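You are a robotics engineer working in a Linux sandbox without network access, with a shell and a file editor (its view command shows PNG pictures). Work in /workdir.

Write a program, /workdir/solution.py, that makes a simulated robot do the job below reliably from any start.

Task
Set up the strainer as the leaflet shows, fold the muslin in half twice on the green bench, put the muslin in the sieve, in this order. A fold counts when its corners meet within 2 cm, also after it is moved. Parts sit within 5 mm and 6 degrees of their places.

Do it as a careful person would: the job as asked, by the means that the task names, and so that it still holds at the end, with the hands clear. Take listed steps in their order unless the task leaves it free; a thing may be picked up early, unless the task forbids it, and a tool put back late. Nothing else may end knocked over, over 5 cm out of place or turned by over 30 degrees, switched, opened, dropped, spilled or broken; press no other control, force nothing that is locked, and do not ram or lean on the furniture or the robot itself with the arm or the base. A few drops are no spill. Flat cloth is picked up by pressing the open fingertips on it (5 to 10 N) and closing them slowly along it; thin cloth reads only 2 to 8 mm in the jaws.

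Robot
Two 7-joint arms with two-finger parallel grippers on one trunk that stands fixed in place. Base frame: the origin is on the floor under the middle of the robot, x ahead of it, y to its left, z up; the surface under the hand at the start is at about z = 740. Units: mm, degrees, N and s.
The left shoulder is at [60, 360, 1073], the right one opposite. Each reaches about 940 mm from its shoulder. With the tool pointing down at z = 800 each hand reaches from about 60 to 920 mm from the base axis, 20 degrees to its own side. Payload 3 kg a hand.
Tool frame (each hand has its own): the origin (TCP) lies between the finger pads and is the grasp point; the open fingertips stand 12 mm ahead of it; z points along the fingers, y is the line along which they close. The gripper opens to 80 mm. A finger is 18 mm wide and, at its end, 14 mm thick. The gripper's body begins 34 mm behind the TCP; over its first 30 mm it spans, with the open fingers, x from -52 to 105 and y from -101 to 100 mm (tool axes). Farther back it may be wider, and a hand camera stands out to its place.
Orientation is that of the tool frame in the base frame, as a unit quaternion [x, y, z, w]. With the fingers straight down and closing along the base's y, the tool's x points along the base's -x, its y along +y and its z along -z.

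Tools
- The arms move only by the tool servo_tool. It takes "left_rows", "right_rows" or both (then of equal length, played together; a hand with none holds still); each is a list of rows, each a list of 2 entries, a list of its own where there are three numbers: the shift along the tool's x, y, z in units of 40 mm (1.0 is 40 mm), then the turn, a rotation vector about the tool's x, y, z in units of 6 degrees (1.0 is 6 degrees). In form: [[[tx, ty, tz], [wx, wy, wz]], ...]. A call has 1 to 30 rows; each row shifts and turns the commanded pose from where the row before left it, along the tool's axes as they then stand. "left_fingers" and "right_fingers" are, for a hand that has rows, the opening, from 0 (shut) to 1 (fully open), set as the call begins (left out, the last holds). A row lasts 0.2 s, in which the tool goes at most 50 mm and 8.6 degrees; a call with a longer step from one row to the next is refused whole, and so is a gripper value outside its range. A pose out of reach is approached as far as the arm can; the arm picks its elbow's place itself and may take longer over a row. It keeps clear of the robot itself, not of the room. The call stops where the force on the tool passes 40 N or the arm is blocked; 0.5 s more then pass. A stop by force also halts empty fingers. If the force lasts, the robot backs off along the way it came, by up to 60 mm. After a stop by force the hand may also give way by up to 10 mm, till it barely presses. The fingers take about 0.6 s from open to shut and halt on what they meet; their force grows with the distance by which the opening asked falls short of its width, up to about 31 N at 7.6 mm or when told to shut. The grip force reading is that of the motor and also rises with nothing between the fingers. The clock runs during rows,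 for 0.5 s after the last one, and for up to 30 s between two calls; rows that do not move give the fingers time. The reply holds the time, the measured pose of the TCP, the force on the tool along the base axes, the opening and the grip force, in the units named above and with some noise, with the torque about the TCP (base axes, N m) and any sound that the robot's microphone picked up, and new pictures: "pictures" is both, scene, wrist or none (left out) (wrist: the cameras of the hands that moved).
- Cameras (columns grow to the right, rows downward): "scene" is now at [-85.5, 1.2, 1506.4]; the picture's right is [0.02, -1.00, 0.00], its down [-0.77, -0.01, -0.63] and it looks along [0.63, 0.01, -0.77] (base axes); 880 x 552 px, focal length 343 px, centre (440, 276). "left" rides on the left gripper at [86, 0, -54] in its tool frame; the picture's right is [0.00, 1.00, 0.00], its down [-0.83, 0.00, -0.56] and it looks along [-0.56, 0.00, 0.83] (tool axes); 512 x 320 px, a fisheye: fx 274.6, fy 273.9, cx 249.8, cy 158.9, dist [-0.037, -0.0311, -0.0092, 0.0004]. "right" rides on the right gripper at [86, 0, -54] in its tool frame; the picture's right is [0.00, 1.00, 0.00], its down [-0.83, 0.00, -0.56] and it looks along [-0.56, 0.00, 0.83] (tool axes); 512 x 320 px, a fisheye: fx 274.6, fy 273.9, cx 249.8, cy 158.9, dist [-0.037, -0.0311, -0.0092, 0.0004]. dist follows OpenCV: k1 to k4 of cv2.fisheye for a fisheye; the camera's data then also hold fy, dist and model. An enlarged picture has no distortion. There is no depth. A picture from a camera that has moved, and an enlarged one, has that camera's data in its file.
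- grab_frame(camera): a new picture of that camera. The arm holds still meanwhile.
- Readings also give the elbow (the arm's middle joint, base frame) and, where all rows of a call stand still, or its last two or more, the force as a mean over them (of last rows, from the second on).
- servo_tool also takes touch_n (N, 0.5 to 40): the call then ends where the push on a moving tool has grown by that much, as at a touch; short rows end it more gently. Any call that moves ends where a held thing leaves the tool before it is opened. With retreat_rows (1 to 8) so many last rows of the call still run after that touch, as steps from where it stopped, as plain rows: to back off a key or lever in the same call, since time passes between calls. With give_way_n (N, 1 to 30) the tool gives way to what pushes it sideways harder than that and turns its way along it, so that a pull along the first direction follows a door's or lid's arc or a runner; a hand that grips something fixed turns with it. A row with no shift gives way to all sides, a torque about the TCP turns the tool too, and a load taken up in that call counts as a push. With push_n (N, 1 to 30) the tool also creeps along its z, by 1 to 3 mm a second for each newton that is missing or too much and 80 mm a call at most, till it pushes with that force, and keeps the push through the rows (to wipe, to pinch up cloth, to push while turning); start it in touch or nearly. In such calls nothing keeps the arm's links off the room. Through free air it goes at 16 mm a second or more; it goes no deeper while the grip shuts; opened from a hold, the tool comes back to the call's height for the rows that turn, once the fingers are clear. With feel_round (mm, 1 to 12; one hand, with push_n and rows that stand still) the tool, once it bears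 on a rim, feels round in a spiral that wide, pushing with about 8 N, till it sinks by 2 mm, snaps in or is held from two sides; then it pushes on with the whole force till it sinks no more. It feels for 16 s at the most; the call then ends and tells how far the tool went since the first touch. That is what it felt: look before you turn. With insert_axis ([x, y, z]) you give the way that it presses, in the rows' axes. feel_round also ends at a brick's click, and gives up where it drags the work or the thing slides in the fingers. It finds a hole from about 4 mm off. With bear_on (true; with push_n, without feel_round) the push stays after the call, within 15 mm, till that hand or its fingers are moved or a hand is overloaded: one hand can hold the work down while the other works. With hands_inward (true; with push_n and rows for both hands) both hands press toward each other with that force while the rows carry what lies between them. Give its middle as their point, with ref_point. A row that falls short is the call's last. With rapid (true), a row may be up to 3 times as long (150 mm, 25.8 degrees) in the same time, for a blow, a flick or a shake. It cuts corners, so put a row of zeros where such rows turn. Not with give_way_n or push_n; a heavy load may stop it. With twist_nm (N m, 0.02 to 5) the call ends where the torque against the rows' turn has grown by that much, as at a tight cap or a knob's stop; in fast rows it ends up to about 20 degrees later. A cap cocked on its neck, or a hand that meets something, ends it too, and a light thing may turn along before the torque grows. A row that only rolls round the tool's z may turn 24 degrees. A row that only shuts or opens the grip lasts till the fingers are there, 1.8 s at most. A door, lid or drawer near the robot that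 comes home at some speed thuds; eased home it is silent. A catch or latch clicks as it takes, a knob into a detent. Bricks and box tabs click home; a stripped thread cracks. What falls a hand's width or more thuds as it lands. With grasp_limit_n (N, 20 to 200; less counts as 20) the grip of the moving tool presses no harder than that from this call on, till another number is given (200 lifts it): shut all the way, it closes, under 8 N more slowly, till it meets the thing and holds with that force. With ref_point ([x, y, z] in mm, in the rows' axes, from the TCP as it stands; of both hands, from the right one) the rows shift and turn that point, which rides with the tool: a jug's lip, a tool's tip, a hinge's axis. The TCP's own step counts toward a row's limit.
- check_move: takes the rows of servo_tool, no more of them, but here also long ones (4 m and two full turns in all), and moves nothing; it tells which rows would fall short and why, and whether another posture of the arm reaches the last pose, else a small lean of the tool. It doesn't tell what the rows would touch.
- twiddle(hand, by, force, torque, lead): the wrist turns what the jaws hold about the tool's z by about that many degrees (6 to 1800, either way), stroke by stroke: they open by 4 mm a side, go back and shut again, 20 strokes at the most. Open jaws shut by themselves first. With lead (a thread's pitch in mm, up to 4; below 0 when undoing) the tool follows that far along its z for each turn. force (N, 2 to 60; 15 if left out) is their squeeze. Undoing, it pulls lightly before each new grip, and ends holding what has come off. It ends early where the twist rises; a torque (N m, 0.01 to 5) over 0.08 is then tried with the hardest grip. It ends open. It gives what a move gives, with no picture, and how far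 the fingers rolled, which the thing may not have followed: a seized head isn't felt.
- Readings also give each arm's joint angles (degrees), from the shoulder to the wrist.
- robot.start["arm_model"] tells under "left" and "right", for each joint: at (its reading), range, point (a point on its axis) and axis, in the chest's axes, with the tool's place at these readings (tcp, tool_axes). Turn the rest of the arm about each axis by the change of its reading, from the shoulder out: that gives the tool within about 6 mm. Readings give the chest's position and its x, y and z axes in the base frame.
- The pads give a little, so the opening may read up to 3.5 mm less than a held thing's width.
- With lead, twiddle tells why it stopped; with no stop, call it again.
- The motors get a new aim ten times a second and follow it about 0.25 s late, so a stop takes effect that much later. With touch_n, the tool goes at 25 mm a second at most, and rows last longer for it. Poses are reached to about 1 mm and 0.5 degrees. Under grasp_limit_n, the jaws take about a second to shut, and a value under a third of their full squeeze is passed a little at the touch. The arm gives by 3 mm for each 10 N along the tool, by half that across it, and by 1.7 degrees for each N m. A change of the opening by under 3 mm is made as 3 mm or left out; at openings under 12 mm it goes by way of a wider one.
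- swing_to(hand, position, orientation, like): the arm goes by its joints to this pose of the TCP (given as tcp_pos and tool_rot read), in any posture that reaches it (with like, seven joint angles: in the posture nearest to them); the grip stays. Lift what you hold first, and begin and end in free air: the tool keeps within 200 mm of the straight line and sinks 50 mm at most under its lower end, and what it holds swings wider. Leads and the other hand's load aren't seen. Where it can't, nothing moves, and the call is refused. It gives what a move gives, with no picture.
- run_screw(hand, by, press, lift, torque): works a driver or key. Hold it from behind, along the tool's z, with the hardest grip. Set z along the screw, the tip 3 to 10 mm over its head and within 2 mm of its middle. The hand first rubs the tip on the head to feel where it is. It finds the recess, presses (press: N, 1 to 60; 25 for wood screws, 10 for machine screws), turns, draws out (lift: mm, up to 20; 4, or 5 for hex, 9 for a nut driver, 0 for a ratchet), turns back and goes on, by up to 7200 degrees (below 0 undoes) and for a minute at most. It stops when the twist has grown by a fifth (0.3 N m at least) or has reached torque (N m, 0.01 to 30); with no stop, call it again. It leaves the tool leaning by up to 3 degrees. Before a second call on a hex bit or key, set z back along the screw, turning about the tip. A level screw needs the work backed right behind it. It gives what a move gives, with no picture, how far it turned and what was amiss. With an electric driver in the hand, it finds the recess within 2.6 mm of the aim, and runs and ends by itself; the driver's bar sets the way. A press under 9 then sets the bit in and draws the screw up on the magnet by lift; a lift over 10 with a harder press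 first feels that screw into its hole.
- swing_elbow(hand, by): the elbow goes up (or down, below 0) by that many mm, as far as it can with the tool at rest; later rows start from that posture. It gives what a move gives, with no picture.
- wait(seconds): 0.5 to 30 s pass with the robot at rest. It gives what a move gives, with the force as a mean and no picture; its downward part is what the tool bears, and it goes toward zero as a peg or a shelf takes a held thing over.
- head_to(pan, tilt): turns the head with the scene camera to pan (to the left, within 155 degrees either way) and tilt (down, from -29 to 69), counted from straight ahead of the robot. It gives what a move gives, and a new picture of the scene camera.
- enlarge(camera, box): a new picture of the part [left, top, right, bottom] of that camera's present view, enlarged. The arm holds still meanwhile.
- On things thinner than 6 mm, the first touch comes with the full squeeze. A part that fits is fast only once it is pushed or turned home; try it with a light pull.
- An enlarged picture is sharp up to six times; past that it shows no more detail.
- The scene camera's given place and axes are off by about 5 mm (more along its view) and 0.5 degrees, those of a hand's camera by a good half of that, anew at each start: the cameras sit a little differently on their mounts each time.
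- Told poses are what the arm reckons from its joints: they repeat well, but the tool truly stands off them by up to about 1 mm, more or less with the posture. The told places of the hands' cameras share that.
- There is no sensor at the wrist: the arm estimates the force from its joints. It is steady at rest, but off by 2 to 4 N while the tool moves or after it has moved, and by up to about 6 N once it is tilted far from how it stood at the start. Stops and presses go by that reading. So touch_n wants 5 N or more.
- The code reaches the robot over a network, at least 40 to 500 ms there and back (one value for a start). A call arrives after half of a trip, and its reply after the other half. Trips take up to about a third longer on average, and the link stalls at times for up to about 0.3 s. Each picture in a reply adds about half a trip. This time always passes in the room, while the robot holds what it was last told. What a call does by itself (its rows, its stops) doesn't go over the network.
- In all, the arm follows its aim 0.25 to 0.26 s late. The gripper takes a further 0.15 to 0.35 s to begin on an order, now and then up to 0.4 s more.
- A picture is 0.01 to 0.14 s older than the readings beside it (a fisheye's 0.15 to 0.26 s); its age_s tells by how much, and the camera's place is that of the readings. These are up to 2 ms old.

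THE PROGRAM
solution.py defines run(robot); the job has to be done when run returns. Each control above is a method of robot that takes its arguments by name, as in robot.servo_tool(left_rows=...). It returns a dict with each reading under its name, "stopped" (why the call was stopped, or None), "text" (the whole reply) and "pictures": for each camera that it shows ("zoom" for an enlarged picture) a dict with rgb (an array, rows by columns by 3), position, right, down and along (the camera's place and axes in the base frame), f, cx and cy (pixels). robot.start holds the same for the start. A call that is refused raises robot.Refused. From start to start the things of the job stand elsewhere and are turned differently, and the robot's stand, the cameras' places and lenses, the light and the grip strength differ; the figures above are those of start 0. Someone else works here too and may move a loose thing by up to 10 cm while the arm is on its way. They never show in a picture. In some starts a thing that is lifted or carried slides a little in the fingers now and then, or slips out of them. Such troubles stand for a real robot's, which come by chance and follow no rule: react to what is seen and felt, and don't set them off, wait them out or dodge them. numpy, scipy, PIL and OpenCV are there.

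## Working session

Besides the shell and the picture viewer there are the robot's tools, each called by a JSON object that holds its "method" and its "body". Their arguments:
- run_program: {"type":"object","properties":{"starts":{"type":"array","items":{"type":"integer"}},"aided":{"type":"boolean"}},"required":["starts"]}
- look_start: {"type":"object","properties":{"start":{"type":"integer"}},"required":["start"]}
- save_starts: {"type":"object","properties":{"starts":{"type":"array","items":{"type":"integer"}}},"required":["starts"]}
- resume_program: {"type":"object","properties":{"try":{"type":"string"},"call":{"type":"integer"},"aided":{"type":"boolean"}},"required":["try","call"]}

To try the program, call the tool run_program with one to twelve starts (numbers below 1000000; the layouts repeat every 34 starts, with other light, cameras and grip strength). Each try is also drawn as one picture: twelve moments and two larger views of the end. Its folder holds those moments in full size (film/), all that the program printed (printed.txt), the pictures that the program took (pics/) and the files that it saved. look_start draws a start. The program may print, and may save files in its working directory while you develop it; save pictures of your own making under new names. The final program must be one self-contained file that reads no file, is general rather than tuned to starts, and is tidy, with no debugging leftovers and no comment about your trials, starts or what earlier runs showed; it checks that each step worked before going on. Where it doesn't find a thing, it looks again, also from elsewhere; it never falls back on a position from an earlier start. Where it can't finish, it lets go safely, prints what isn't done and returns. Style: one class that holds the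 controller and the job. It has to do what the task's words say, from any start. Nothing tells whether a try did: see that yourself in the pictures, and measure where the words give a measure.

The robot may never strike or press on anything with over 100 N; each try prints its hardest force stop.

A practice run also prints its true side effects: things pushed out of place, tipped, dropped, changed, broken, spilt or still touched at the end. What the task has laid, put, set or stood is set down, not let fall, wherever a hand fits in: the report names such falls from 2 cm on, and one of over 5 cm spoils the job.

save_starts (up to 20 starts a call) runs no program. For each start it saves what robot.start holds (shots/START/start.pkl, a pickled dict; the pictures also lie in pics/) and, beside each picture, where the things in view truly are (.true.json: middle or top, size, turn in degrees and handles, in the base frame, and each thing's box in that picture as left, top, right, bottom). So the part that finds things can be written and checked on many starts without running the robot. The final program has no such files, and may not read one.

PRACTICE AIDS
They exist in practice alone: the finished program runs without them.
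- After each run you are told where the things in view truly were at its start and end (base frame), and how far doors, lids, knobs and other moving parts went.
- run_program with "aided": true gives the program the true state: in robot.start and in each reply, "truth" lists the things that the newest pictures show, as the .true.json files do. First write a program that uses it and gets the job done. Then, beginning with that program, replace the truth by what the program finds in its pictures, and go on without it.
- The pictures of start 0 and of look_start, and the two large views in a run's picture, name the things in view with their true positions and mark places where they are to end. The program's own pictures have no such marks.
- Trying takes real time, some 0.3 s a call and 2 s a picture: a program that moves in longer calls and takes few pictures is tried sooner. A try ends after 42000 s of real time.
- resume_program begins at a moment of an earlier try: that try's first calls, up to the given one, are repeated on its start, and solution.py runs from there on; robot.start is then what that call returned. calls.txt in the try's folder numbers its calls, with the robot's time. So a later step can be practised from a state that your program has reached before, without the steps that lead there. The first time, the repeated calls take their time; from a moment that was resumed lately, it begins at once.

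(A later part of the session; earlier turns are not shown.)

```bash
cd /workdir && cat src/10_head.py src/90_job.py
```

```text
"""Set up the strainer, fold the muslin in half twice and lay it in the sieve.

Lengths are in mm and angles in degrees; poses are 4 x 4 matrices in the base frame.
"""
from contextlib import suppress
from functools import partial
from itertools import chain, cycle, islice, product

import cv2
import numpy as np
from scipy import ndimage
from scipy.spatial.transform import Rotation

HANDS = ("left", "right")
SIDE = {"left": 1, "right": -1}
BENCH = 740.0
AHEAD, LEFT, UP = np.eye(3)
TIP = 12.0                       # from the TCP to the fingertips
STILL = [[0, 0, 0], [0, 0, 0]]

# Colours, and their tints (log R/G, log B/G) counted from the tint of the bench.
GREEN, CREAM, WOOD, OTHER, UNSEEN = range(5)
TINTS = np.float32([[0, 0], [0.30, 0.06], [0.27, 0.2], [0.47, -0.17], [-0.3, 0.5]])
TINT_COLOURS = np.uint8([GREEN, CREAM, CREAM, WOOD, OTHER])

NOTCHES = (-75.0, 0.0, 75.0)
RIM = 75.0                       # height of the tub
BAR = 18.0                       # width and height of a bearer's bar
BLOCK = 38.0                     # height of its end blocks
BEVEL = 0.35                     # wooden edges are rounded
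NOTCH_FLOOR = 65.0
MESH = 4.0                       # from the sieve's foot to its mesh
CLOTH = 323.0                    # side of the muslin
OPEN, STRIP, PACKET = (CLOTH, CLOTH), (CLOTH, CLOTH / 2), (CLOTH / 2, CLOTH / 2)
LAYER = 0.75                     # the least that each of its layers reads in the jaws
OVERHANG = 22.0                  # by which it is laid over the bench's edge to be gripped
END_GRIP = 54.0                  # from the doubled muslin's corners to where it is folded over
CORNER_GRIP = 30.0               # from the folded muslin's corners to where it is carried
HANG = 37.0                      # roll of the hand at which it then hangs flat
SQUARE = np.array([[-1, 1, 0], [-1, -1, 0], [1, -1, 0], [1, 1, 0]]) / 2


# ---------------------------------------------------------------- geometry

def unit(vector):
    vector = np.asarray(vector, float)
    return vector / np.maximum(np.linalg.norm(vector, axis=-1, keepdims=True), 1e-9)


def heading(angle):
    return np.array([np.cos(np.radians(angle)), np.sin(np.radians(angle)), 0.0])


def bearing(vector):
    return np.degrees(np.arctan2(vector[1], vector[0]))


def wrap(angle, period=360):
    return (angle + period / 2) % period - period / 2


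def level(point, z=BENCH):
    return np.array([point[0], point[1], z], float)


def span(a, b):
    """Distance between two points as seen from above."""
    return float(np.hypot(a[0] - b[0], a[1] - b[1]))


def turn(vector):
    return Rotation.from_rotvec(vector, degrees=True).as_matrix()


def turn_vector(matrix):
    return Rotation.from_matrix(matrix[:3, :3]).as_rotvec(degrees=True)


def frame(position, axes=np.eye(3)):
    pose = np.eye(4)
    pose[:3, :3], pose[:3, 3] = axes, position
    return pose


def shifted(pose, by):
    return frame(pose[:3, 3] + by, pose[:3, :3])


def at_height(pose, z):
    return frame(level(pose[:3, 3], z), pose[:3, :3])


def place(pose, points):
    return np.asarray(points, float) @ pose[:3, :3].T + pose[:3, 3]


def relative(base, pose):
    return np.linalg.inv(base) @ pose


def between(a, b, share):
    axes = a[:3, :3] @ turn(turn_vector(relative(a, b)) * share)
    return frame(a[:3, 3] + (b[:3, 3] - a[:3, 3]) * share, axes)


def rows_through(poses):
    return [[(change[:3, 3] / 40).tolist(), (turn_vector(change) / 6).tolist()]
            for change in map(relative, poses, poses[1:])]


def tool_pose(position, yaw=0.0, lean=(0, 0, 0)):
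    """Fingers down, camera behind the heading yaw, wrist tipped toward lean by its length."""
    return frame(position, turn(np.cross(UP, lean)) @ turn(UP * yaw) @ np.diag([-1.0, 1, -1]))


def tool_yaw(pose):
    return bearing(np.cross(pose[:3, 1], UP) - pose[:3, 0])


def shoulder(hand):
    return np.array([60.0, 360.0 * SIDE[hand], 1073.0])


def lattice(xs, ys, zs, pitch=12):
    axes = [np.linspace(a, b, int(np.ceil(abs(b - a) / pitch)) + 1) for a, b in (xs, ys, zs)]
    return np.array(list(product(*axes)))


def first_hits(origin, rays, boxes):
    """Distance along each ray to each box, infinite where it misses."""
    with np.errstate(divide="ignore", invalid="ignore"):
        ends = (boxes - origin) / rays[:, None, None]
    enter, leave = ends.min(2).max(2), ends.max(2).min(2)
    return np.where((enter < leave) & (enter > 0), enter, np.inf)


# ---------------------------------------------------------------- shapes of the parts

def corners_of(boxes):
    """Boxes given as (x0, x1, y0, y1, z0, z1), as pairs of a low and a high corner."""
    return np.sort(np.reshape(np.array(boxes, float), (-1, 3, 2))).transpose(0, 2, 1)


def solid(name, colour, boxes, lining=()):
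    """A union of boxes with points along its convex edges; a pale lining only hides things."""
    tones = np.array([colour] * len(boxes) + [CREAM] * len(lining))
    boxes = corners_of(boxes)
    edges = []
    for box, axis, i, j in product(boxes, range(3), (0, 1), (0, 1)):
        u, v = (axis + 1) % 3, (axis + 2) % 3
        count = int(np.ptp(box[:, axis]) / 7) + 3
        for share in (np.arange(count) + 0.5) / count:
            point = box[0] + share * (box[1] - box[0])
            point[u], point[v] = box[i, u], box[j, v]
            edges.append((point, np.eye(3)[u] * (2 * i - 1), np.eye(3)[v] * (2 * j - 1)))
    edges = np.array(edges)
    for a, b in ((1, 1), (1, -1), (-1, 1)):
        probe = (edges[:, 0] + 0.2 * (a * edges[:, 1] + b * edges[:, 2]))[:, None]
        edges = edges[~((probe >= boxes[:, 0]) & (probe <= boxes[:, 1])).all(2).any(1)]
    if colour == WOOD:
        edges[:, 0] -= BEVEL * (edges[:, 1] + edges[:, 2])
    low, high = boxes[:, 0].min(0), boxes[:, 1].max(0)
    return {"name": name, "colour": colour, "boxes": np.vstack([boxes, corners_of(lining)]),
            "tones": tones, "edges": edges, "rest": BENCH - low[2], "period": 90,
            "underside": lattice((low[0], high[0]), (low[1], high[1]), (low[2], low[2]))}


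def cheapest(plans, limit=np.inf):
    return sorted((plan for plan in plans if plan["cost"] < limit), key=lambda plan: plan["cost"])


def grips_at(spots, rolls):
    """Ways to grip a part, the best first: the tool in the part's frame as it comes and as it holds.

    Jaws that come rolled, to keep clear of something, turn the part square to them as they shut.
    Only grips marked exact are good for fitting the part.
    """
    grips = []
    for (spot, cost, exact), (roll, rise) in product(spots, rolls):
        back = frame([0, 0, -rise])
        grips.append({"come": tool_pose(spot, 0, (0, roll, 0)) @ back, "hold": tool_pose(spot) @ back,
                      "cost": cost + abs(roll) / 8 + rise / 8, "exact": exact, "roll": roll})
    return cheapest(grips)


def tub_shape(half=120.0, wall=4.0, notch=20.0):
    cuts = [-half] + [y + s * notch / 2 for y in NOTCHES for s in (-1, 1)] + [half]
    boxes = [(-half, half, -half, half, 0, wall)]
    for s in (-1, 1):
        across = (s * (half - wall), s * half)
        boxes += [(-half, half, *across, 0, RIM), (*across, -half, half, 0, NOTCH_FLOOR)]
        boxes += [(*across, a, b, NOTCH_FLOOR, RIM) for a, b in zip(cuts[::2], cuts[1::2])]
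    return solid("tub", CREAM, boxes)


def bearer_shape(wide, high, half=139.5):
    bar = (-BAR / 2, BAR / 2)
    blocks = [(s * (half - BAR), s * half, -wide / 2, wide / 2, -high / 2, high / 2) for s in (-1, 1)]
    standing = high > wide
    spots = [((-x, 0, 0), abs(x - 62) / 40, standing and x in (62, 75))
             for x in (62, 75, 30, 0, 100, -40, -80)]
    if standing:
        spots += [((x, 0, 14), 4, False) for x in (-130, 130)]
        rolls = [(0, 0), (0, 4), (12, 4), (-12, 4), (18, 4), (-18, 4), (24, 6), (-24, 6)]
    else:
        rolls = [(0, 6), (12, 10), (-12, 10), (20, 12), (-20, 12)]
    return dict(solid("bearer", WOOD, [(BAR - half, half - BAR, *bar, *bar)] + blocks),
                period=180, width=BAR, play=4.8 if standing else 0, grips=grips_at(spots, rolls))


def sieve_shape(half=118.0, wall=9.0, height=36.0):
    boxes = []
    for s in (-1, 1):
        across = (s * (half - wall), s * half)
        boxes += [(-half, half, *across, 0, height), (*across, -half, half, 0, height)]
    mesh = (wall - half, half - wall, wall - half, half - wall, 0, MESH)
    spots = [((x, s * (half - wall / 2), 21), abs(x) / 15, x == 0) for x in (0, 50, -50) for s in (1, -1)]
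    return dict(solid("sieve", WOOD, boxes, [mesh]), width=wall, play=2.4, grips=grips_at(spots, [(0, 0)]))


def hand_shape(opening):
    """What the fingers hide from their own camera."""
    boxes = []
    for s in (-1, 1):
        boxes += [(-12, 12, s * (opening / 2 - 1), s * (opening / 2 + 22), -40, TIP + 3),
                  (-18, 18, s * (opening / 2 + 5), s * (opening / 2 + 60), -60, -5)]
    return {"boxes": corners_of(boxes), "tones": np.full(len(boxes), OTHER)}


# The origin lies in the middle of the foot; that of a bearer in the middle of its bar.
TUB, SIEVE = tub_shape(), sieve_shape()
BEARER, TOPPLED = bearer_shape(BAR, BLOCK), bearer_shape(BLOCK, BAR)

# How far a pose may be off (shift, turn): resting flat, free, in the jaws, on a camera's mount.
FLAT = np.array([30, 30, 0.05, 0.01, 0.01, 10.0])
FREE = np.array([30, 30, 15, 6, 6, 10.0])
HELD = np.array([20, 0.7, 8, 1.5, 6, 0.4])
MOUNT = {"scene": np.array([5, 5, 9, 0.5, 0.5, 0.5]),
         "left": np.array([3, 3, 5, 0.3, 0.3, 0.3]),
         "right": np.array([3, 3, 5, 0.3, 0.3, 0.3])}


def part(shape, pose, freedom=FLAT):
    return {"shape": shape, "pose": pose, "freedom": freedom, "match": 0.0}


# ---------------------------------------------------------------- pictures

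def camera_pose(view):
    return view["told"] @ frame(view["mount"][:3], turn(view["mount"][3:]))


def project(view, points):
    """Pixel columns and rows of base-frame points; -1 for those out of sight."""
    x, y, z = np.moveaxis(place(np.linalg.inv(camera_pose(view)), points), -1, 0)
    radius = np.hypot(x, y) + 1e-9
    angle = np.arctan2(radius, z)
    if view.get("dist") is None:
        scale, seen = 1 / np.maximum(z, 1e-3), z > 0
    else:
        scale = angle * np.polyval([*view["dist"][::-1], 1], angle ** 2) / radius
        seen = angle < 0.95
    return (np.where(seen, view["cx"] + view["f"] * scale * x, -1),
            np.where(seen, view["cy"] + view.get("fy", view["f"]) * scale * y, -1))


def colours_at(view, points):
    column, row = project(view, points)
    return ndimage.map_coordinates(view["colours"], [row, column], order=0, cval=UNSEEN)


def rgb_at(view, points):
    column, row = project(view, points)
    return cv2.remap(view["smooth"], np.float32(column), np.float32(row), cv2.INTER_LINEAR)


def ground_grid(low, high, cell, z=BENCH):
    """Points of a level rectangle: the first index runs along x, the second along y."""
    x, y = np.mgrid[low[0]:high[0]:cell, low[1]:high[1]:cell]
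    return np.dstack([x, y, np.full(x.shape, z)])


def cast(view, points, things):
    """Distance from the camera to the first of the things toward each point, and its colour."""
    eye = camera_pose(view)[:3, 3]
    rays = unit(points - eye)
    depth, colour = np.full(len(rays), np.inf), np.full(len(rays), GREEN)
    for thing in things:
        pose = thing["pose"]
        hits = first_hits(place(np.linalg.inv(pose), eye), rays @ pose[:3, :3],
                          thing["shape"]["boxes"])
        colour = np.where(hits.min(1) < depth, thing["shape"]["tones"][hits.argmin(1)], colour)
        depth = np.minimum(depth, hits.min(1))
    return depth, colour


def outline(view, thing, things):
    """Points where the thing should stand out from another colour, normals, size of a pixel."""
    pose, shape = thing["pose"], thing["shape"]
    points = place(pose, shape["edges"][:, 0])
    a, b = (shape["edges"][:, i] @ pose[:3, :3].T for i in (1, 2))
    sight = points - camera_pose(view)[:3, 3]
    normals = unit(np.cross(np.cross(a, b), sight))
    normals *= np.sign((normals * (a + b)).sum(1))[:, None]
    keep = ((a * sight).sum(1) * (b * sight).sum(1) < 0) & (colours_at(view, points) != UNSEEN)
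    points, normals, distance = points[keep], normals[keep], np.linalg.norm(sight[keep], axis=1)
    pixel = distance / view["f"]
    depth, behind = cast(view, points + (2.2 * pixel[:, None] + 0.7) * normals, things + view["hand"])
    keep = (depth > distance) & (behind != shape["colour"]) & (behind != OTHER)
    return points[keep], normals[keep], pixel[keep]


def filled(view, thing, others):
    """The share of the thing's visible surface that shows its colour."""
    edges = thing["shape"]["edges"]
    points = place(thing["pose"], edges[:, 0] - 4 * (edges[:, 1] + edges[:, 2]))
    in_front = cast(view, points, others)[0] > np.linalg.norm(points - camera_pose(view)[:3, 3], axis=1)
    colours = colours_at(view, points)[in_front]
    return ((colours == thing["shape"]["colour"]).sum() + 5) / ((colours != UNSEEN).sum() + 5)


def find_edges(view, colour, points, normals, reach):
    """How far along each normal the colour ends, and where it does end within the reach."""
    steps = np.linspace(-1.25, 1.25, 41)
    probes = points[:, None] + normals[:, None] * (reach[:, None] * steps)[..., None]
    colours = colours_at(view, probes)
    inside = (colours == colour) * 1.0 - ((colours != colour) & (colours != UNSEEN))
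    total = np.cumsum(inside, 1)
    change = (2 * total[:, 4:-4] - total[:, :-8] - total[:, 8:]) / 8
    best = np.argmax(change - 0.2 * np.abs(steps[4:-4]), 1)
    slope = (np.diff(rgb_at(view, probes), axis=1) ** 2).sum(2) ** 1.5 + 1e-6
    slope *= np.abs(np.arange(40) - 4 - best[:, None]) <= 7
    offset = slope @ (steps[1:] + steps[:-1]) / 2 / slope.sum(1) * reach
    return offset, change.max(1) > 0.7


def leverage(pose, points, normals):
    """How far the points go along their normals as the pose shifts and turns in its own axes."""
    moments = np.radians(np.cross(points - pose[:3, 3], normals))
    return np.hstack([normals @ pose[:3, :3], moments @ pose[:3, :3]])


def fit(views, movers, others=(), reaches=(16, 10, 6, 3, 3), cameras=()):
    """Move the parts, and the cameras named, till their outlines agree with the views.

    Each part's match becomes the share of the sighted points of its outline that were in place.
    """
    mounts = {view["camera"]: view["mount"] for view in views if view["camera"] in cameras}
    slack = np.concatenate([m["freedom"] for m in movers] + [MOUNT[name] for name in mounts])
    moved = np.concatenate([np.zeros(6 * len(movers)), *mounts.values()])
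    for reach in reaches:
        rows, offsets, noises = [np.zeros((0, len(slack)))], [[]], [[]]
        for index, thing in enumerate(movers):
            matched = [np.zeros(4)]
            for view in views:
                points, normals, pixel = outline(view, thing, [*movers, *others])
                if not len(points):
                    continue
                offset, found = find_edges(view, thing["shape"]["colour"], points, normals,
                                           np.maximum(reach, 4 * pixel))
                matched.append(found & (np.abs(offset) < np.maximum(2, 1.5 * pixel)))
                row = np.zeros((len(points), len(slack) // 6, 6))
                row[:, index] = leverage(thing["pose"], points, normals)
                if view["camera"] in mounts:
                    column = len(movers) + list(mounts).index(view["camera"])
                    row[:, column] = -leverage(camera_pose(view), points, normals)
                rows.append(row.reshape(len(points), -1)[found])
                offsets.append(offset[found])
                noises.append(np.hypot(0.2, 0.5 * pixel[found]))
            thing.update(match=np.concatenate(matched).mean(), sighted=sum(map(len, matched)))
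        rows, offsets, noises = np.vstack(rows), np.concatenate(offsets), np.concatenate(noises)
        step = np.zeros(len(slack))
        for scale in (reach, reach / 2, reach / 4, reach / 6, reach / 6):
            misfit = (offsets - rows @ step) / np.maximum(scale, 1.5 * noises)
            weighted = rows.T / (1 + misfit ** 2) / (3 * noises) ** 2
            step = np.linalg.solve(weighted @ rows + np.diag(slack ** -2.0),
                                   weighted @ offsets - moved / slack ** 2)
        moved += step
        steps = step.reshape(-1, 6)
        for thing, change in zip(movers, steps):
            thing["pose"] = thing["pose"] @ frame(change[:3], turn(change[3:]))
        for mount, change in zip(mounts.values(), steps[len(movers):]):
            mount += change


def likely_poses(view, shape, colours, area, known, count):
    """The poses on the bench at which the part's footprint is best filled by these colours."""
    cell = 4.0
    grid = ground_grid(*area, cell, shape["rest"])
    boxes = shape["boxes"][shape["tones"] == shape["colour"]]
    bottom, top = boxes[:, 0, 2].min(), BAR / 2 if shape is BEARER else boxes[:, 1, 2].max()
    mask = np.ones(grid.shape[:2], bool)
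    for height in (bottom + 8, top - 4):
        mask &= np.isin(colours_at(view, grid + UP * height), colours)
        mask[mask] = cast(view, grid[mask] + UP * height, known)[1] != shape["colour"]
    patch = ground_grid((-200, -200), (201, 201), cell, 0)[..., None, :]
    yaws = np.arange(0, shape["period"], 3)
    scores = []
    for yaw in yaws:
        local = (patch @ turn(UP * yaw))[..., :2]
        gap = np.maximum(boxes[:, 0, :2] - local, local - boxes[:, 1, :2]).max(-1).min(-1)
        core, band = gap <= 0, (gap > 8) & (gap < 22)
        scores.append(cv2.filter2D(np.float32(mask), -1, core / core.sum() - 0.7 * band / band.sum(),
                                   borderType=cv2.BORDER_CONSTANT))
    best, which = np.max(scores, 0), np.argmax(scores, 0)
    poses = []
    while len(poses) < count and best.max() > 0.3:
        spot = np.unravel_index(best.argmax(), best.shape)
        poses.append(frame(grid[spot], turn(UP * yaws[which[spot]])))
        local = np.abs(place(np.linalg.inv(poses[-1]), grid)[..., :2])
        best[(local < 1.5 * boxes[:, 1, :2].max(0) + 8).all(2)] = 0
    return poses


def stray_wood(views, spot, known, cell=5.0):
    """Clouds of points near a spot at which all views show wood that the known parts do not explain."""
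    grid = level(spot) + np.moveaxis(np.mgrid[-320:320:cell, -320:320:cell, 4:230:cell], 0, -1)
    kept = sum(colours_at(view, grid) == WOOD for view in views) >= 3
    points = grid[kept]
    votes = np.zeros(len(points))
    for view in views:
        depth, tone = cast(view, points, known + view["hand"])
        colours = colours_at(view, points)
        in_sight = (depth > np.linalg.norm(points - camera_pose(view)[:3, 3], axis=1)) & (colours != UNSEEN)
        votes += in_sight * np.where(colours == WOOD, tone != WOOD, -len(views))
    kept[kept] = votes >= 2
    pieces = ndimage.label(ndimage.binary_dilation(kept, iterations=3))[0][kept]
    clouds = [grid[kept][pieces == piece] for piece in np.unique(pieces)]
    return sorted((cloud for cloud in clouds if np.linalg.norm(np.ptp(cloud, axis=0)) > 150), key=len)[::-1]


def free_poses(shape, cloud):
    """Poses of a wooden part that are worth trying on a cloud of points."""
    axes = np.linalg.svd(cloud - cloud.mean(0), full_matrices=False)[2]
    if shape is SIEVE:
        normal = axes[2] * np.copysign(1, axes[2, 2])
        plane = np.transpose([axes[0], np.cross(normal, axes[0]), normal])
        trials = [min((plane @ turn(UP * yaw) for yaw in range(0, 90, 3)),
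                      key=lambda trial: np.ptp(np.percentile(cloud @ trial, [2, 98], axis=0), axis=0).sum())]
    else:
        across = unit(np.cross(UP, axes[0]))
        trials = [np.transpose([axes[0], across, np.cross(axes[0], across)]) @ turn(AHEAD * roll)
                  for roll in range(0, 180, 45)]
    for trial in trials:
        ends = np.percentile(cloud @ trial, [1, 99], axis=0)
        ends -= [shape["boxes"][:, 0].min(0), shape["boxes"][:, 1].max(0)]
        for offset in product(*[pair if np.ptp(pair) > 20 else [pair.mean()] for pair in ends.T]):
            yield frame(trial @ offset, trial)


def right_way_up(bearer):
    """The same bearer as a standing or a toppled one, whichever has its z axis most nearly up."""
    return max((dict(bearer, shape=shape, pose=bearer["pose"] @ frame(0, turn(AHEAD * 90 * k)))
                for k, shape in enumerate([BEARER, TOPPLED] * 2)), key=lambda option: option["pose"][2, 2])

    # ------------------------------------------------------------ the whole job

    def get_bearings(self):
        self.move({hand: [at_height(self.pose(hand), 1120), PARKED[hand]] for hand in HANDS})
        self.overview = self.look("scene")
        self.find_bench()
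        view = self.zoom(*self.area)
        self.tub, self.sieve, self.bearers = None, None, []
        self.find_tub(view)
        self.sieve = next(iter(self.search(view, SIEVE, 1)), None)
        self.bearers = self.search(view, BEARER, len(NOTCHES))
        self.map_the_rest(view)
        self.calibrate(view)
        return True

    def let_go(self):
        """Set down what is still held, open the fingers and raise the hands."""
        if self.load and self.opening(self.load["hand"]) > 4:
            hand, origin = self.load["hand"], self.load["origin"]
            with suppress(RuntimeError):
                if span(self.pose(hand)[:3, 3], self.tool_for(origin, 0)[:3, 3]) > 15:
                    self.carry(origin, 25)
            with suppress(RuntimeError):
                self.move({hand: at_height(self.pose(hand), self.tool_for(origin, -3)[2, 3])}, touch_n=6)
            self.load["thing"]["pose"] = self.pose(hand) @ self.load["held"]
            self.release(hand, self.opening(hand))
        if self.load:
            self.load["thing"].update(lost=True, pose=self.pose(self.load["hand"]) @ self.load["held"])
            self.load = None
        for hand in HANDS:
            elbow = self.readings[hand + "_elbow"]
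            if elbow[0] < 0 and elbow[2] < shoulder(hand)[2] + 150:
                self.raise_elbow(hand)
        holding = [hand for hand in HANDS if self.front and 1 < self.opening(hand) < 14]
        if holding:
            middle = np.mean([self.pose(hand)[:3, 3] for hand in holding], axis=0)
            if middle[2] > BENCH + 50:
                self.shift(holding, level(self.work_place() - middle, 0), step=20)
                self.shift(holding, UP * (BENCH + 40 - middle[2]), step=20)
            self.set_fingers(holding, 40)
        low = [hand for hand in HANDS if self.pose(hand)[2, 3] < BENCH + 200]
        if low:
            self.move({hand: leaned_in(hand, shifted(self.pose(hand), UP * 90)) for hand in low}, step=20)

    def repeat(self, step, rounds):
        """Run a step, recovering from what goes wrong. Tells whether it came to report its work as done."""
        for _ in range(rounds):
            try:
                if step():
                    return True
            except self.mishaps as error:
                print(f"Setback: {error}")
                with suppress(*self.mishaps):
                    self.let_go()
        return False

    def run(self):
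        stages = [("find the things", self.get_bearings, 3),
                  ("set up the strainer", self.build_step, 30),
                  ("find the bench's edge", self.feel_front, 3),
                  ("fold the muslin twice and put it in the sieve", self.muslin_step, 50),
                  ("see the muslin lie folded in the sieve", self.inspect, 2)]
        while stages and self.repeat(*stages[0][1:]):
            stages.pop(0)
        for hand in HANDS:
            with suppress(*self.mishaps):
                self.park([hand])
        print("Not done: " + "; ".join(stage[0] for stage in stages) if stages else "The job is done.")


def run(robot):
    StrainerJob(robot).run()
```

```bash
cd /workdir && cat src/20_room.py
```

```text
# ---------------------------------------------------------------- room for the hands

MAP_CELL = 4.0
MAP = ground_grid((0, -1100), (1300, 1100), MAP_CELL)
TALL_FRONT = BENCH + 150         # what is not recognised counts as a jar at its front,
TALL = BENCH + 270               # and rises from there to the height of the leaning leaflet
REACH = 788.0                    # from the shoulder to the wrist
WRIST_RANGE = 150.0
MARKS = np.array([(120, 0, 0), (-120, 0, 0), (0, 120, 0), (0, -120, 0)])    # the ends of a part
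NUDGE = 7.0                      # the most by which the sieve is slid on the bearers
EASY, HOPELESS = 3.5, 16.0       # bounds on the cost of a way to take a part
PARKED = {hand: tool_pose([300, 640 * SIDE[hand], 1120], -20 * SIDE[hand]) for hand in HANDS}
PARKED_JOINTS = [-49, -33, 0, 144, 0, 69, -69]
# A posture with the elbow outward and all joints off their ends, for a hand straight ahead of its shoulder.
OPEN_JOINTS = np.array([-38, 30, 45, 100, -24, 60, 0])


# The gripper's body with its flanks, its camera and the wrist from below, in the tool's frame.
BODY = np.vstack([lattice((-52, 52), (-101, 101), (-34, -34)),
                  *(lattice((-52, 52), (y, y), (-50, -82), 16) for y in (-101, 101)),
                  lattice((52, 108), (-28, 28), (-34, -34)),
                  lattice((-85, 85), (-85, 85), (-140, -140), 24)])


def fingertips(opening):
    return np.vstack([lattice((-9, 9), (s * opening / 2, s * (opening / 2 + 14)), (TIP, TIP), 7)
                      for s in (-1, 1)])


def map_cells(points):
    cells = np.round((points - MAP[0, 0])[..., :2] / MAP_CELL).astype(int)
    return tuple(np.moveaxis(np.clip(cells, 0, np.subtract(MAP.shape[:2], 1)), -1, 0))


def headroom(heights, points):
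    """The least height of the points over what lies under them."""
    return (points[:, 2] - heights[map_cells(points)]).min()


def wrist_turn(hand, pose):
    """About how far the last joint stands from the middle of its range."""
    return wrap(tool_yaw(pose) - bearing(pose[:3, 3] - shoulder(hand)) + 45 * SIDE[hand])


def wrist(pose):
    return place(pose, [0, 0, -200])


def stretch_of(hand, pose):
    return np.linalg.norm(wrist(pose) - shoulder(hand))


def crowding(hand, pose):
    """By how much the wrist is nearer to the shoulder than the elbow can fold."""
    drop = shoulder(hand)[2] - wrist(pose)[2]
    return 88 + np.sqrt(max(232 ** 2 - drop ** 2, 0)) - span(wrist(pose), shoulder(hand))


def in_reach(hand, pose, reach=REACH):
    return (crowding(hand, pose) <= 0 and stretch_of(hand, pose) <= reach
            and span(wrist(pose), shoulder(hand) * [1, -1, 1]) > 235
            and abs(wrist_turn(hand, pose)) < WRIST_RANGE)


def leaned_in(hand, pose, most=25.0, reach=REACH - 25):
    """The pose with the wrist tipped toward the shoulder, or away, as far as the reach calls for."""
    lean = np.clip(np.array([stretch_of(hand, pose) - reach, crowding(hand, pose) + 5]) / 3.3, 0, most)
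    toward = unit(level(shoulder(hand) - pose[:3, 3], 0))
    return frame(pose[:3, 3], turn(np.cross(UP, toward) * (lean[0] - lean[1])) @ pose[:3, :3])


def sweep(hand, start, goal, bow=0, pace=150):
    """Poses from start to goal, turning the way that the wrist allows, bowed toward the robot."""
    azimuths = [bearing(pose[:3, 3] - shoulder(hand)) for pose in (start, goal)]
    yaw = wrist_turn(hand, goal) - wrist_turn(hand, start) + azimuths[1] - azimuths[0]
    unturned = frame(goal[:3, 3], turn(-UP * yaw) @ goal[:3, :3])
    length = max(np.linalg.norm(goal[:3, 3] - start[:3, 3]) + 2 * abs(bow), 4.6 * abs(yaw))
    poses = []
    for share in np.linspace(0, 1, int(length / pace) + 2):
        pose, bulge = between(start, unturned, share), np.sin(np.pi * share)
        pose = frame(pose[:3, 3] - bow * bulge * AHEAD, turn(UP * yaw * share) @ pose[:3, :3])
        outward = unit(level(pose[:3, 3] - shoulder(hand), 0))
        poses.append(shifted(pose, outward * np.clip(350 - stretch_of(hand, pose), 0, 160 * bulge)))
    return poses


def symmetries(shape):
    return [frame(0, turn(UP * yaw)) for yaw in range(0, 360, shape["period"])]


def off_by(thing, pose):
    """How far the ends of a part lie from where they would at this pose."""
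    marks = MARKS[:len(symmetries(thing["shape"]))]
    return min(np.linalg.norm(place(relative(pose, thing["pose"] @ same), marks) - marks, axis=1).max()
               for same in symmetries(thing["shape"]))


def perched(thing, seat):
    """Whether an end of a part is held up: that of a bearer by the tub's rim, the sieve's by end blocks."""
    return place(relative(seat, thing["pose"]), MARKS[:2])[:, 2].max() > 5


def coincide(thing, other):
    return off_by(thing, other["pose"]) < BAR - 3


def rest_at(z, views, thing, others, within=4.5):
    """Fit a part that all but lies level at this height again, as resting there."""
    resting = frame(level(thing["pose"][:3, 3], z), turn(UP * bearing(thing["pose"][:3, 0])))
    if off_by(thing, resting) < within and thing["pose"][2, 2] > 0.98:
        thing.update(pose=resting, freedom=FLAT)
        fit(views, [thing], others, reaches=(6, 3, 3))


def lies_under(thing, other):
    """Whether lifting a part would lift another; of one that is seated, whether it might."""
    edges = thing["shape"]["edges"]
    points = edges[:, 0] + (5 if "seat" in other else -2) * (edges[:, 1] + edges[:, 2])
    points = place(relative(other["pose"], thing["pose"]), points)
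    upward = other["pose"][2:3, :3]
    return np.isfinite(first_hits(points[:, None, None], upward, other["shape"]["boxes"])).any()


def lies_flat(shape, pose):
    return pose[2, 2] > 0.995 and pose[2, 3] < shape["rest"] + 3


# The tool's pose, in a bearer's frame, on the end of the bar and leaning out over the block.
NECK_GRIP = tool_pose([100, 0, 8], 0, 33 * AHEAD)


def wing_grip(shape, side):
    """The tool's pose, in a bearer's frame, on the wing of an end block and leaning out to this side."""
    spot, lean = ([130.5, side * 17.2, -1.5], 42) if shape is TOPPLED else ([130.5, 0, 13], 20)
    return tool_pose(spot, 90 * side, lean * side * LEFT) @ frame([0, 0, -TIP])


def tipping(side):
    """The tool's poses, in a toppled bearer's frame, that stand it up."""
    pivot = frame([0, -side * BLOCK / 2, -BAR / 2])
    grip = relative(pivot, wing_grip(TOPPLED, side))
    return [pivot @ frame(0, turn(AHEAD * side * angle)) @ grip for angle in range(0, 81, 5)]


# ---------------------------------------------------------------- handling cloth

# Stations of the hand in the second fold: share of the way, height, forward lean.
FOLDING_OVER = ((0.03, 15, -13), (0.09, 25, 11), (0.2, 36, 25), (0.36, 43, 28),
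                (0.55, 45, 26), (0.75, 42, 20), (0.92, 30, 16), (1, 17, 15))
# Stations of the hand with the packet: distance from where it lies, height, share of HANG, forward lean.
LIFTING_OFF = ((15, 40, 0.3, -10), (60, 110, 0.6, 0), (100, 180, 0.85, 0), (110, 245, 0.85, 0))
LAYING_IN = ((275, 235, 0.8, 0), (270, 210, 0.8, 0), (235, 168, 0.7, 5), (185, 130, 0.65, 10),
             (125, 95, 0.6, 15), (75, 72, 0.6, 15), (40, 56, 0.55, 12), (16, 34, 0.35, 10), (0, 14, 0.1, 10))


def tip_pose(point, height, yaw, lean=(0, 0, 0)):
    """A tool pose given by the place of the fingertips and their height over the bench."""
    return tool_pose(level(point, BENCH + height), yaw, lean) @ frame([0, 0, -TIP])


def hand_pair(back, middle, height, yaw=0.0, lean=0.0):
    """Both hands back to back at the ends of a crease, the left one toward the heading yaw.

    They lean back and to the left as given, the left one more where its reach calls for it.
    """
    arm = heading(yaw) * (CLOTH / 2 - 21)
    far = [tip_pose(middle + arm, height, yaw - 180, (-back, lean + more, 0)) for more in range(30)]
    return {"left": next((pose for pose in far if stretch_of("left", pose) < REACH - 3), far[-1]),
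            "right": tip_pose(middle - arm, height, yaw, (-back, lean, 0))}


def in_step(stations):
    return {hand: [station[hand] for station in stations] for hand in stations[0]}


def scoop_pose(spot, ahead, height, tilt, opening=0.0):
    """Jaws tipped toward the robot, given by the tip of the nearer pad as counted from a spot."""
    return tip_pose(spot + ahead * AHEAD, height, 90, -tilt * AHEAD) @ frame([0, -opening / 2, 0])


def hanging_pose(point, height, yaw, share, side, lean):
    """The hand on the packet's corner, from lying square to yaw (share 0) to hanging (share 1)."""
    yaw += side * share * HANG
    return tip_pose(point, height, yaw, share * HANG * heading(yaw) + lean)


def laying_arc(top, bottom):
    """Shares of the way and heights by which hanging cloth is laid down trailing."""
    angles = np.linspace(0, np.pi / 2, 10)
    return list(zip(0.75 * np.sin(angles) + angles / (2 * np.pi), bottom + (top - bottom) * np.cos(angles)))


class StrainerJob:
    """The controller of both arms and the job that it does with them."""

    def __init__(self, robot):
        self.robot = robot
        self.mishaps = (RuntimeError, ValueError, IndexError, robot.Refused)
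        self.readings = dict(robot.start)
        self.mounts = {camera: np.zeros(6) for camera in MOUNT}
        self.bench_tints = {}
        self.overview = None
        self.area = None
        self.front = None
        self.tub = self.sieve = None
        self.bearers = []
        self.cloth_map = self.tall_map = np.zeros(MAP.shape[:2], bool)
        self.cloth = None
        self.pulls = chain([(0, 1)], cycle([(3, 1), (0, 2)]))
        self.open_side = -90.0
        self.ledge = OVERHANG
        self.load = None
        self.grips_tried = []

    # ------------------------------------------------------------ moving

    def pose(self, hand):
        axes = Rotation.from_quat(self.readings[hand + "_tool_rot"]).as_matrix()
        return frame(self.readings[hand + "_tcp_pos"], axes)

    def opening(self, hand):
        return self.readings[hand + "_opening"]

    def servo(self, **arguments):
        """One call of the arms. Tells whether it ended at a touch; any other stop is an error."""
        reply = self.robot.servo_tool(**arguments)
        self.readings.update(reply)
        touched = "touch_n" in arguments and "asked" in (reply["stopped"] or "")
        if reply["stopped"] and not touched:
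            raise RuntimeError(reply["stopped"])
        return touched

    def move(self, paths, step=49, opening=None, settle=0, **options):
        """Lead the hands, in step, through their poses by at most step mm a row."""
        paths = {hand: [self.pose(hand), *np.reshape(path, (-1, 4, 4))]
                 for hand, path in paths.items()}
        rows = {hand: [] for hand in paths}
        for leg in range(1, max(map(len, paths.values()))):
            ends = {hand: (path + [path[-1]] * leg)[leg - 1:leg + 1] for hand, path in paths.items()}
            count = int(max(max(np.linalg.norm(b[:3, 3] - a[:3, 3]) / step,
                                np.linalg.norm(turn_vector(relative(a, b))) / 8.4)
                            for a, b in ends.values())) + 1
            for hand, (a, b) in ends.items():
                rows[hand] += [between(a, b, (i + 1) / count) for i in range(count)]
        rows = {hand: rows_through([paths[hand][0], *poses] + poses[-1:] * settle)
                for hand, poses in rows.items()}
        for first in range(0, max(map(len, rows.values())), 30):
            arguments = {hand + "_rows": rows[hand][first:first + 30] for hand in rows}
            if opening is not None and first == 0:
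                arguments.update({hand + "_fingers": opening / 80 for hand in rows})
            if self.servo(**arguments, **options):
                return True
        if any(span(path[-1][:3, 3], self.pose(hand)[:3, 3]) > 12 for hand, path in paths.items()):
            raise RuntimeError("an arm fell short of its goal")
        return False

    def set_fingers(self, hands, opening, rows=4, **options):
        for hand in hands:
            options.update({hand + "_rows": [STILL] * rows, hand + "_fingers": opening / 80})
        self.servo(**options)

    def shift(self, hands, by, **options):
        return self.move({hand: shifted(self.pose(hand), by) for hand in hands}, **options)

    def route(self, hand, goal, heights, load=(), margin=40):
        """Poses that take a hand and the points of its load over everything, the lowest way."""
        points = np.vstack([BODY, fingertips(self.opening(hand)), np.reshape(load, (-1, 3))])
        routes = []
        for bow in (0, -70, 70, 140, 210) if len(load) else (0,):
            poses = sweep(hand, self.pose(hand), goal, bow, 32 if len(load) else 37)
            if bow > 0 and min(pose[0, 3] for pose in poses) < min(self.area[0, 0] + 70, poses[0][0, 3]):
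                continue
            levels = [pose[2, 3] + max(margin - headroom(heights, place(pose, points)), 0)
                      for pose in poses]
            levels = ndimage.maximum_filter1d(levels, 3)
            apart = np.abs(np.arange(len(poses)) - np.arange(len(poses))[:, None])
            levels = (levels - 30 * apart).max(1)
            routes.append((levels.max() + abs(bow) / 7, list(map(at_height, poses, levels))))
        return min(routes, key=lambda route: route[0])[1] + [goal]

    def travel(self, goals, **options):
        heights = self.heights(24)
        goals = {hand: goal for hand, goal in goals.items()
                 if not np.allclose(place(goal, BODY), place(self.pose(hand), BODY), atol=3)
                 or options}
        if goals:
            self.move({hand: self.route(hand, goal, heights) for hand, goal in goals.items()},
                      **options)

    def can_follow(self, hand, poses):
        """Whether the arm could go through these poses from where it is."""
        poses = [self.pose(hand), *poses]
        path = poses[:1] + [pose for a, b in zip(poses, poses[1:]) for pose in sweep(hand, a, b, 0, 220)[1:]]
        return "every row" in self.robot.check_move(**{hand + "_rows": rows_through(path)[:30]})["text"]

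    def swing(self, hand, goal, posture):
        self.readings.update(self.robot.swing_to(
            hand=hand, position=goal[:3, 3].tolist(), like=posture,
            orientation=Rotation.from_matrix(goal[:3, :3]).as_quat().tolist()))

    def swing_in(self, hand, goal):
        """Take a parked arm over the bench in the posture that suits work near its front edge."""
        inward = -SIDE[hand] * bearing(goal[:3, 3] - shoulder(hand))
        self.swing(hand, goal, (OPEN_JOINTS + inward * np.eye(7)[0]).tolist())

    def park(self, hands=HANDS):
        """Take the arms out of the way and out of the head's view; by their joints where rows fall short."""
        try:
            self.travel({hand: PARKED[hand] for hand in hands})
        except RuntimeError:
            around = np.minimum(self.heights(200), BENCH + 130)
            tools = np.array([self.pose(hand)[:3, 3] for hand in hands])
            if self.readings["stopped"] or headroom(around, tools) < 60:
                raise
        for hand in hands:
            if np.abs(np.subtract(self.readings[hand + "_joint angles"], PARKED_JOINTS)).max() > 16:
                self.swing(hand, PARKED[hand], PARKED_JOINTS)

    def raise_elbow(self, hand):
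        self.readings.update(self.robot.swing_elbow(hand=hand, by=250))

    def joint_places(self, hand):
        model = self.robot.start["arm_model"][hand]
        pose = frame(self.readings["chest position"], np.transpose(self.readings["chest axes"]))
        places = []
        for point, axis, zero, angle in zip(model["point"], model["axis"], model["at"],
                                            self.readings[hand + "_joint angles"]):
            places.append(place(pose, point))
            pose = pose @ frame(point, turn(unit(axis) * (angle - zero))) @ frame(np.negative(point))
        return places

    # ------------------------------------------------------------ looking

    def arms_mask(self, view):
        """The pixels of the head's view that the arms may cover."""
        mask = np.zeros(view["colours"].shape, np.uint8)
        ball = unit(list(product((-1, 0, 1), repeat=3)))
        eye = camera_pose(view)
        for hand in HANDS:
            tool = self.pose(hand)
            joints = [level(shoulder(hand)), *self.joint_places(hand), place(tool, [0, 0, -240])]
            clouds = [np.vstack([a + 115 * ball, b + 115 * ball]) for a, b in zip(joints, joints[1:])]
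            for cloud in clouds + [place(tool, np.vstack([BODY, fingertips(80)]))]:
                cloud = cloud[(cloud - eye[:3, 3]) @ eye[:3, 2] > 20]
                if len(cloud):
                    cv2.fillConvexPoly(mask, cv2.convexHull(np.int32(project(view, cloud)).T.copy()), 1)
        return mask > 0

    def view_of(self, camera, picture):
        """A picture with its camera's place and the colour of each pixel."""
        smooth = cv2.GaussianBlur(np.float32(picture["rgb"]), (0, 0), 0.7)
        logs = np.log(smooth + 4)
        tint = logs[..., ::2] - logs[..., 1:2]
        green = (tint.sum(2) < -0.35) & (tint[..., 0] < -0.1) & (tint[..., 1] < -0.05)
        if green.mean() > 0.02:
            self.bench_tints[camera] = np.median(tint[green], 0)
        if camera not in self.bench_tints:
            raise RuntimeError("the green bench is not in view")
        tint -= self.bench_tints[camera]
        colours = TINT_COLOURS[((TINTS ** 2).sum(1) - 2 * tint @ TINTS.T).argmin(2)]
        colours[smooth.max(2) < 14] = UNSEEN
        axes = Rotation.from_matrix(np.transpose([picture[k] for k in ("right", "down", "along")]))
        view = dict(picture, camera=camera, mount=self.mounts[camera], hand=[], smooth=smooth,
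                    told=frame(picture["position"], axes.as_matrix()), colours=colours)
        if camera in HANDS:
            view["hand"] = [part(hand_shape(self.opening(camera)), self.pose(camera))]
        else:
            colours[self.arms_mask(view) & ndimage.binary_opening(colours == CREAM, iterations=2)] = UNSEEN
        return view

    def look(self, camera):
        return self.view_of(camera, self.robot.grab_frame(camera=camera)["pictures"][camera])

    def zoom(self, low, high):
        """The head's enlarged view of a rectangle of the bench and what stands on it."""
        corners = list(product(*zip(low[:2], high[:2]), (BENCH, BENCH + 90)))
        columns, rows = project(self.overview, corners)
        height, width = self.overview["colours"].shape
        box = np.clip([columns.min(), rows.min(), columns.max(), rows.max()], 0, [width, height] * 2)
        reply = self.robot.enlarge(camera="scene", box=box.astype(int).tolist())
        return self.view_of("scene", reply["pictures"]["zoom"])

    def zoom_on(self, point, radius):
        return self.zoom(point - radius, point + radius)

    def things(self, *without):
        return [thing for thing in (self.tub, self.sieve, *self.bearers)
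                if thing is not None and not any(thing is other for other in without)]

    def heights(self, margin, *without, cloth=True):
        """A map of the top of everything, each thing widened by the margin."""
        heights = np.full(self.tall_map.shape, BENCH, np.float32)
        if cloth:
            heights[self.cloth_map] += 30
        rise = np.cumsum(self.tall_map, axis=0)[self.tall_map] * MAP_CELL
        heights[self.tall_map] = np.minimum(TALL_FRONT + rise, TALL)
        for hand in HANDS:
            cv2.circle(heights, np.int32(map_cells(shoulder(hand))[::-1]), int(100 / MAP_CELL), TALL, -1)
        for thing in self.things(*without):
            for box in thing["shape"]["boxes"]:
                corners = place(thing["pose"], list(product(*box.T)))
                layer = np.zeros_like(heights)
                cv2.fillConvexPoly(layer, cv2.convexHull(np.int32(map_cells(corners)[::-1]).T.copy()),
                                   corners[:, 2].max())
                heights = np.maximum(heights, layer)
        size = 2 * round(margin / MAP_CELL) + 1
        return cv2.dilate(heights, cv2.getStructuringElement(cv2.MORPH_ELLIPSE, (size, size)))

    def find_bench(self):
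        green = ndimage.binary_opening(colours_at(self.overview, MAP) == GREEN, iterations=4)
        pieces, _ = ndimage.label(green)
        points = MAP[green & (np.bincount(pieces.ravel())[pieces] > 0.15 * green.sum())]
        if not len(points):
            raise RuntimeError("the green bench is not in view")
        self.area = np.percentile(points[:, :2], [0.5, 99.5], axis=0)

    def search(self, view, shape, count):
        """Up to count wooden parts of this shape that stand on the bench and are not known yet."""
        poses = likely_poses(view, shape, [WOOD], self.area, self.things(), count + 2)
        found = [part(shape, pose) for pose in poses]
        for thing in found:
            fit([view], [thing], self.things())
        found.sort(key=lambda thing: -thing["match"])
        return [thing for thing in found[:count] if thing["match"] > 0.55]

    def find_tub(self, view):
        """Search the bench for the tub with whatever has been seated on it."""
        riders = [thing for thing in self.things() if "seat" in thing]
        options = [part(TUB, pose) for pose in
                   likely_poses(view, TUB, [CREAM, WOOD] if self.tub else [CREAM], self.area, [], 3)]
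        for option in options:
            if self.tub:
                option["pose"] = max((option["pose"] @ same for same in symmetries(TUB)),
                                     key=lambda pose: pose[:3, 0] @ self.tub["pose"][:3, 0])
            for reaches in ((24, 16, 10), (6, 3, 3)):
                seated = [part(rider["shape"], option["pose"] @ rider["seat"]) for rider in riders]
                fit([view], [option], seated, reaches)
        options = [option for option in options if option["match"] > 0.5]
        if not options:
            raise RuntimeError("the tub is not to be seen")
        self.tub = max(options, key=lambda option: option["match"])
        if not riders:
            self.face_notches([view])

    def face_notches(self, views):
        """Of the tub's two pairs of walls, settle on the one that shows the notches."""
        options = [part(TUB, self.tub["pose"] @ frame(0, turn(UP * yaw))) for yaw in (0, 90)]
        for option in options:
            fit(views, [option], reaches=(3, 3))
        self.tub.update(max(options, key=lambda option: option["match"]))

    def track(self, view, thing):
        """Tells whether a part is still about where it was; keeps the finer pose if it has not moved."""
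        before, marks = thing["pose"], thing["shape"]["edges"][:, 0]
        fit([view], [thing], self.things(thing), reaches=(8, 4, 3))
        if thing["match"] < 0.55 or np.abs(place(before, marks) - place(thing["pose"], marks)).max() < 3:
            thing["pose"] = before
        return thing["match"] >= 0.55

    def still_there(self, view, thing):
        if "seat" not in thing:
            return "lost" not in thing and self.track(view, thing)
        thing["pose"] = self.tub["pose"] @ thing["seat"]
        seen = dict(thing)
        in_place = self.covered() or self.track(view, seen) and off_by(seen, thing["pose"]) < 5
        return in_place and filled(view, thing, self.things(thing)) > 0.7

    def missing(self):
        return [SIEVE] * (self.sieve is None) + [BEARER] * (len(NOTCHES) - len(self.bearers))

    def covered(self):
        """Whether the sieve lies on the tub and hides the bearers."""
        return self.sieve is not None and span(self.sieve["pose"][:3, 3], self.tub["pose"][:3, 3]) < 200

    def stands(self):
        return not self.missing() and all("seat" in thing for thing in self.things(self.tub))

    def survey(self):
        """Check where everything is, with the arms out of the head's view."""
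        self.park()
        view = self.zoom(*self.area)
        if not self.track(view, self.tub):
            self.find_tub(view)
        gone = [thing for thing in self.things(self.tub) if not self.still_there(view, thing)]
        left = self.things(self.tub, *gone)
        self.sieve = next((thing for thing in left if thing["shape"] is SIEVE), None)
        self.bearers = [thing for thing in left if thing["shape"] is not SIEVE]
        if self.missing() and not self.covered():
            self.hunt(view, [thing["pose"][:3, 3] for thing in gone])
        self.map_the_rest(view)

    def hunt(self, view, spots):
        """Look from all round for the missing parts, which may lie any way: at these spots, then all over."""
        front = self.area[0, 0]
        for x, y, _ in spots + [(front + 190, y, 0) for y in (-480, -200, 80, 360)]:
            spot = level((np.clip(x, front + 100, 800), y), BENCH + 60)
            views = [view] + self.look_round({"left" if y > 0 else "right": spot})
            for shape in self.missing():
                self.make_out(views, spot, shape)
            if not self.missing() or self.covered():
                return
        raise RuntimeError(f"a {self.missing()[0]['name']} is nowhere to be seen")

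    def make_out(self, views, spot, shape):
        options = [part(shape, pose, FREE) for cloud in stray_wood(views, spot, self.things())[:3]
                   for pose in free_poses(shape, cloud)]
        for reaches in ((20, 12, 6), (10, 6, 3, 3)):
            for option in options:
                fit(views, [option], self.things(), reaches)
            options = [option for option in options if not any(map(partial(coincide, option), self.bearers))]
            options = sorted(options, key=lambda option: -option["match"])[:4]
        if not options or options[0]["match"] < 0.6:
            return
        best = dict(options[0], freedom=FLAT)
        if shape is SIEVE:
            self.sieve = best
        else:
            best = right_way_up(best)
            self.bearers.append(best)
        rest_at(best["shape"]["rest"], views, best, self.things(best))
        for seat in self.seats(BEARER):
            if best["shape"] is BEARER and off_by(best, seat) < BEARER["play"]:
                best["seat"] = relative(self.tub["pose"], seat)

    def map_the_rest(self, view):
        """Split what covers the bench besides the parts into the muslin and things to keep off."""
        colours = colours_at(view, MAP)
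        rest = ((MAP[..., :2] > self.area[0] + 10) & (MAP[..., :2] < self.area[1] - 10)).all(2)
        rest &= (colours != GREEN) & (colours != UNSEEN)
        rest[rest] = np.isinf(cast(view, MAP[rest], self.things())[0])
        rest = ndimage.binary_opening(rest, iterations=3)
        pale = rest & (colours == CREAM)
        depth = ndimage.distance_transform_edt(pale) * MAP_CELL
        self.cloth_map = np.zeros_like(rest)
        if depth.max() > 28:
            seed = tuple(np.argwhere(depth > 28)[0])
            self.cloth_map = cloth_region(view, MAP, rest, seed)
        if (MAP[self.cloth_map, 0] > self.area[1, 0] - 30).any():
            self.cloth_map[:] = False
        self.tall_map = ndimage.binary_opening(rest & ~self.cloth_map, iterations=7)

    def look_round(self, spots):
        """Views from three sides of the spot that is given for each hand."""
        views = []
        for turned in (55, -45, -145):
            goals = {}
            for hand, spot in spots.items():
                yaw = bearing(spot - shoulder(hand)) + turned * SIDE[hand]
                goals[hand] = leaned_in(hand, tool_pose(spot - 70 * heading(yaw) + UP * 210, yaw))
            self.travel(goals, opening=80, settle=2)
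            views += [self.look(hand) for hand in spots]
        return views

    def calibrate(self, view):
        """Learn how the cameras sit on their mounts from views of the same parts from all round."""
        others = [self.sieve] if self.sieve else self.bearers
        spots = [place(thing["pose"], UP * thing["shape"]["boxes"][:, 1, 2].max())
                 for thing in (self.tub, *others)]
        spots.sort(key=lambda spot: spot[1])
        if spots[-1][1] - spots[0][1] < 350:
            raise RuntimeError("too few parts of the strainer are to be seen")
        views = [view] + self.look_round({"left": spots[-1], "right": spots[0]})
        fit(views, self.things(), reaches=(30, 30, 20, 12), cameras=["scene"])
        for reaches in ((10, 6, 4, 3), (4, 3, 3)):
            self.face_notches(views)
            fit(views, self.things(), reaches=reaches, cameras=MOUNT)
        self.find_bench()
        self.map_the_rest(view)
```

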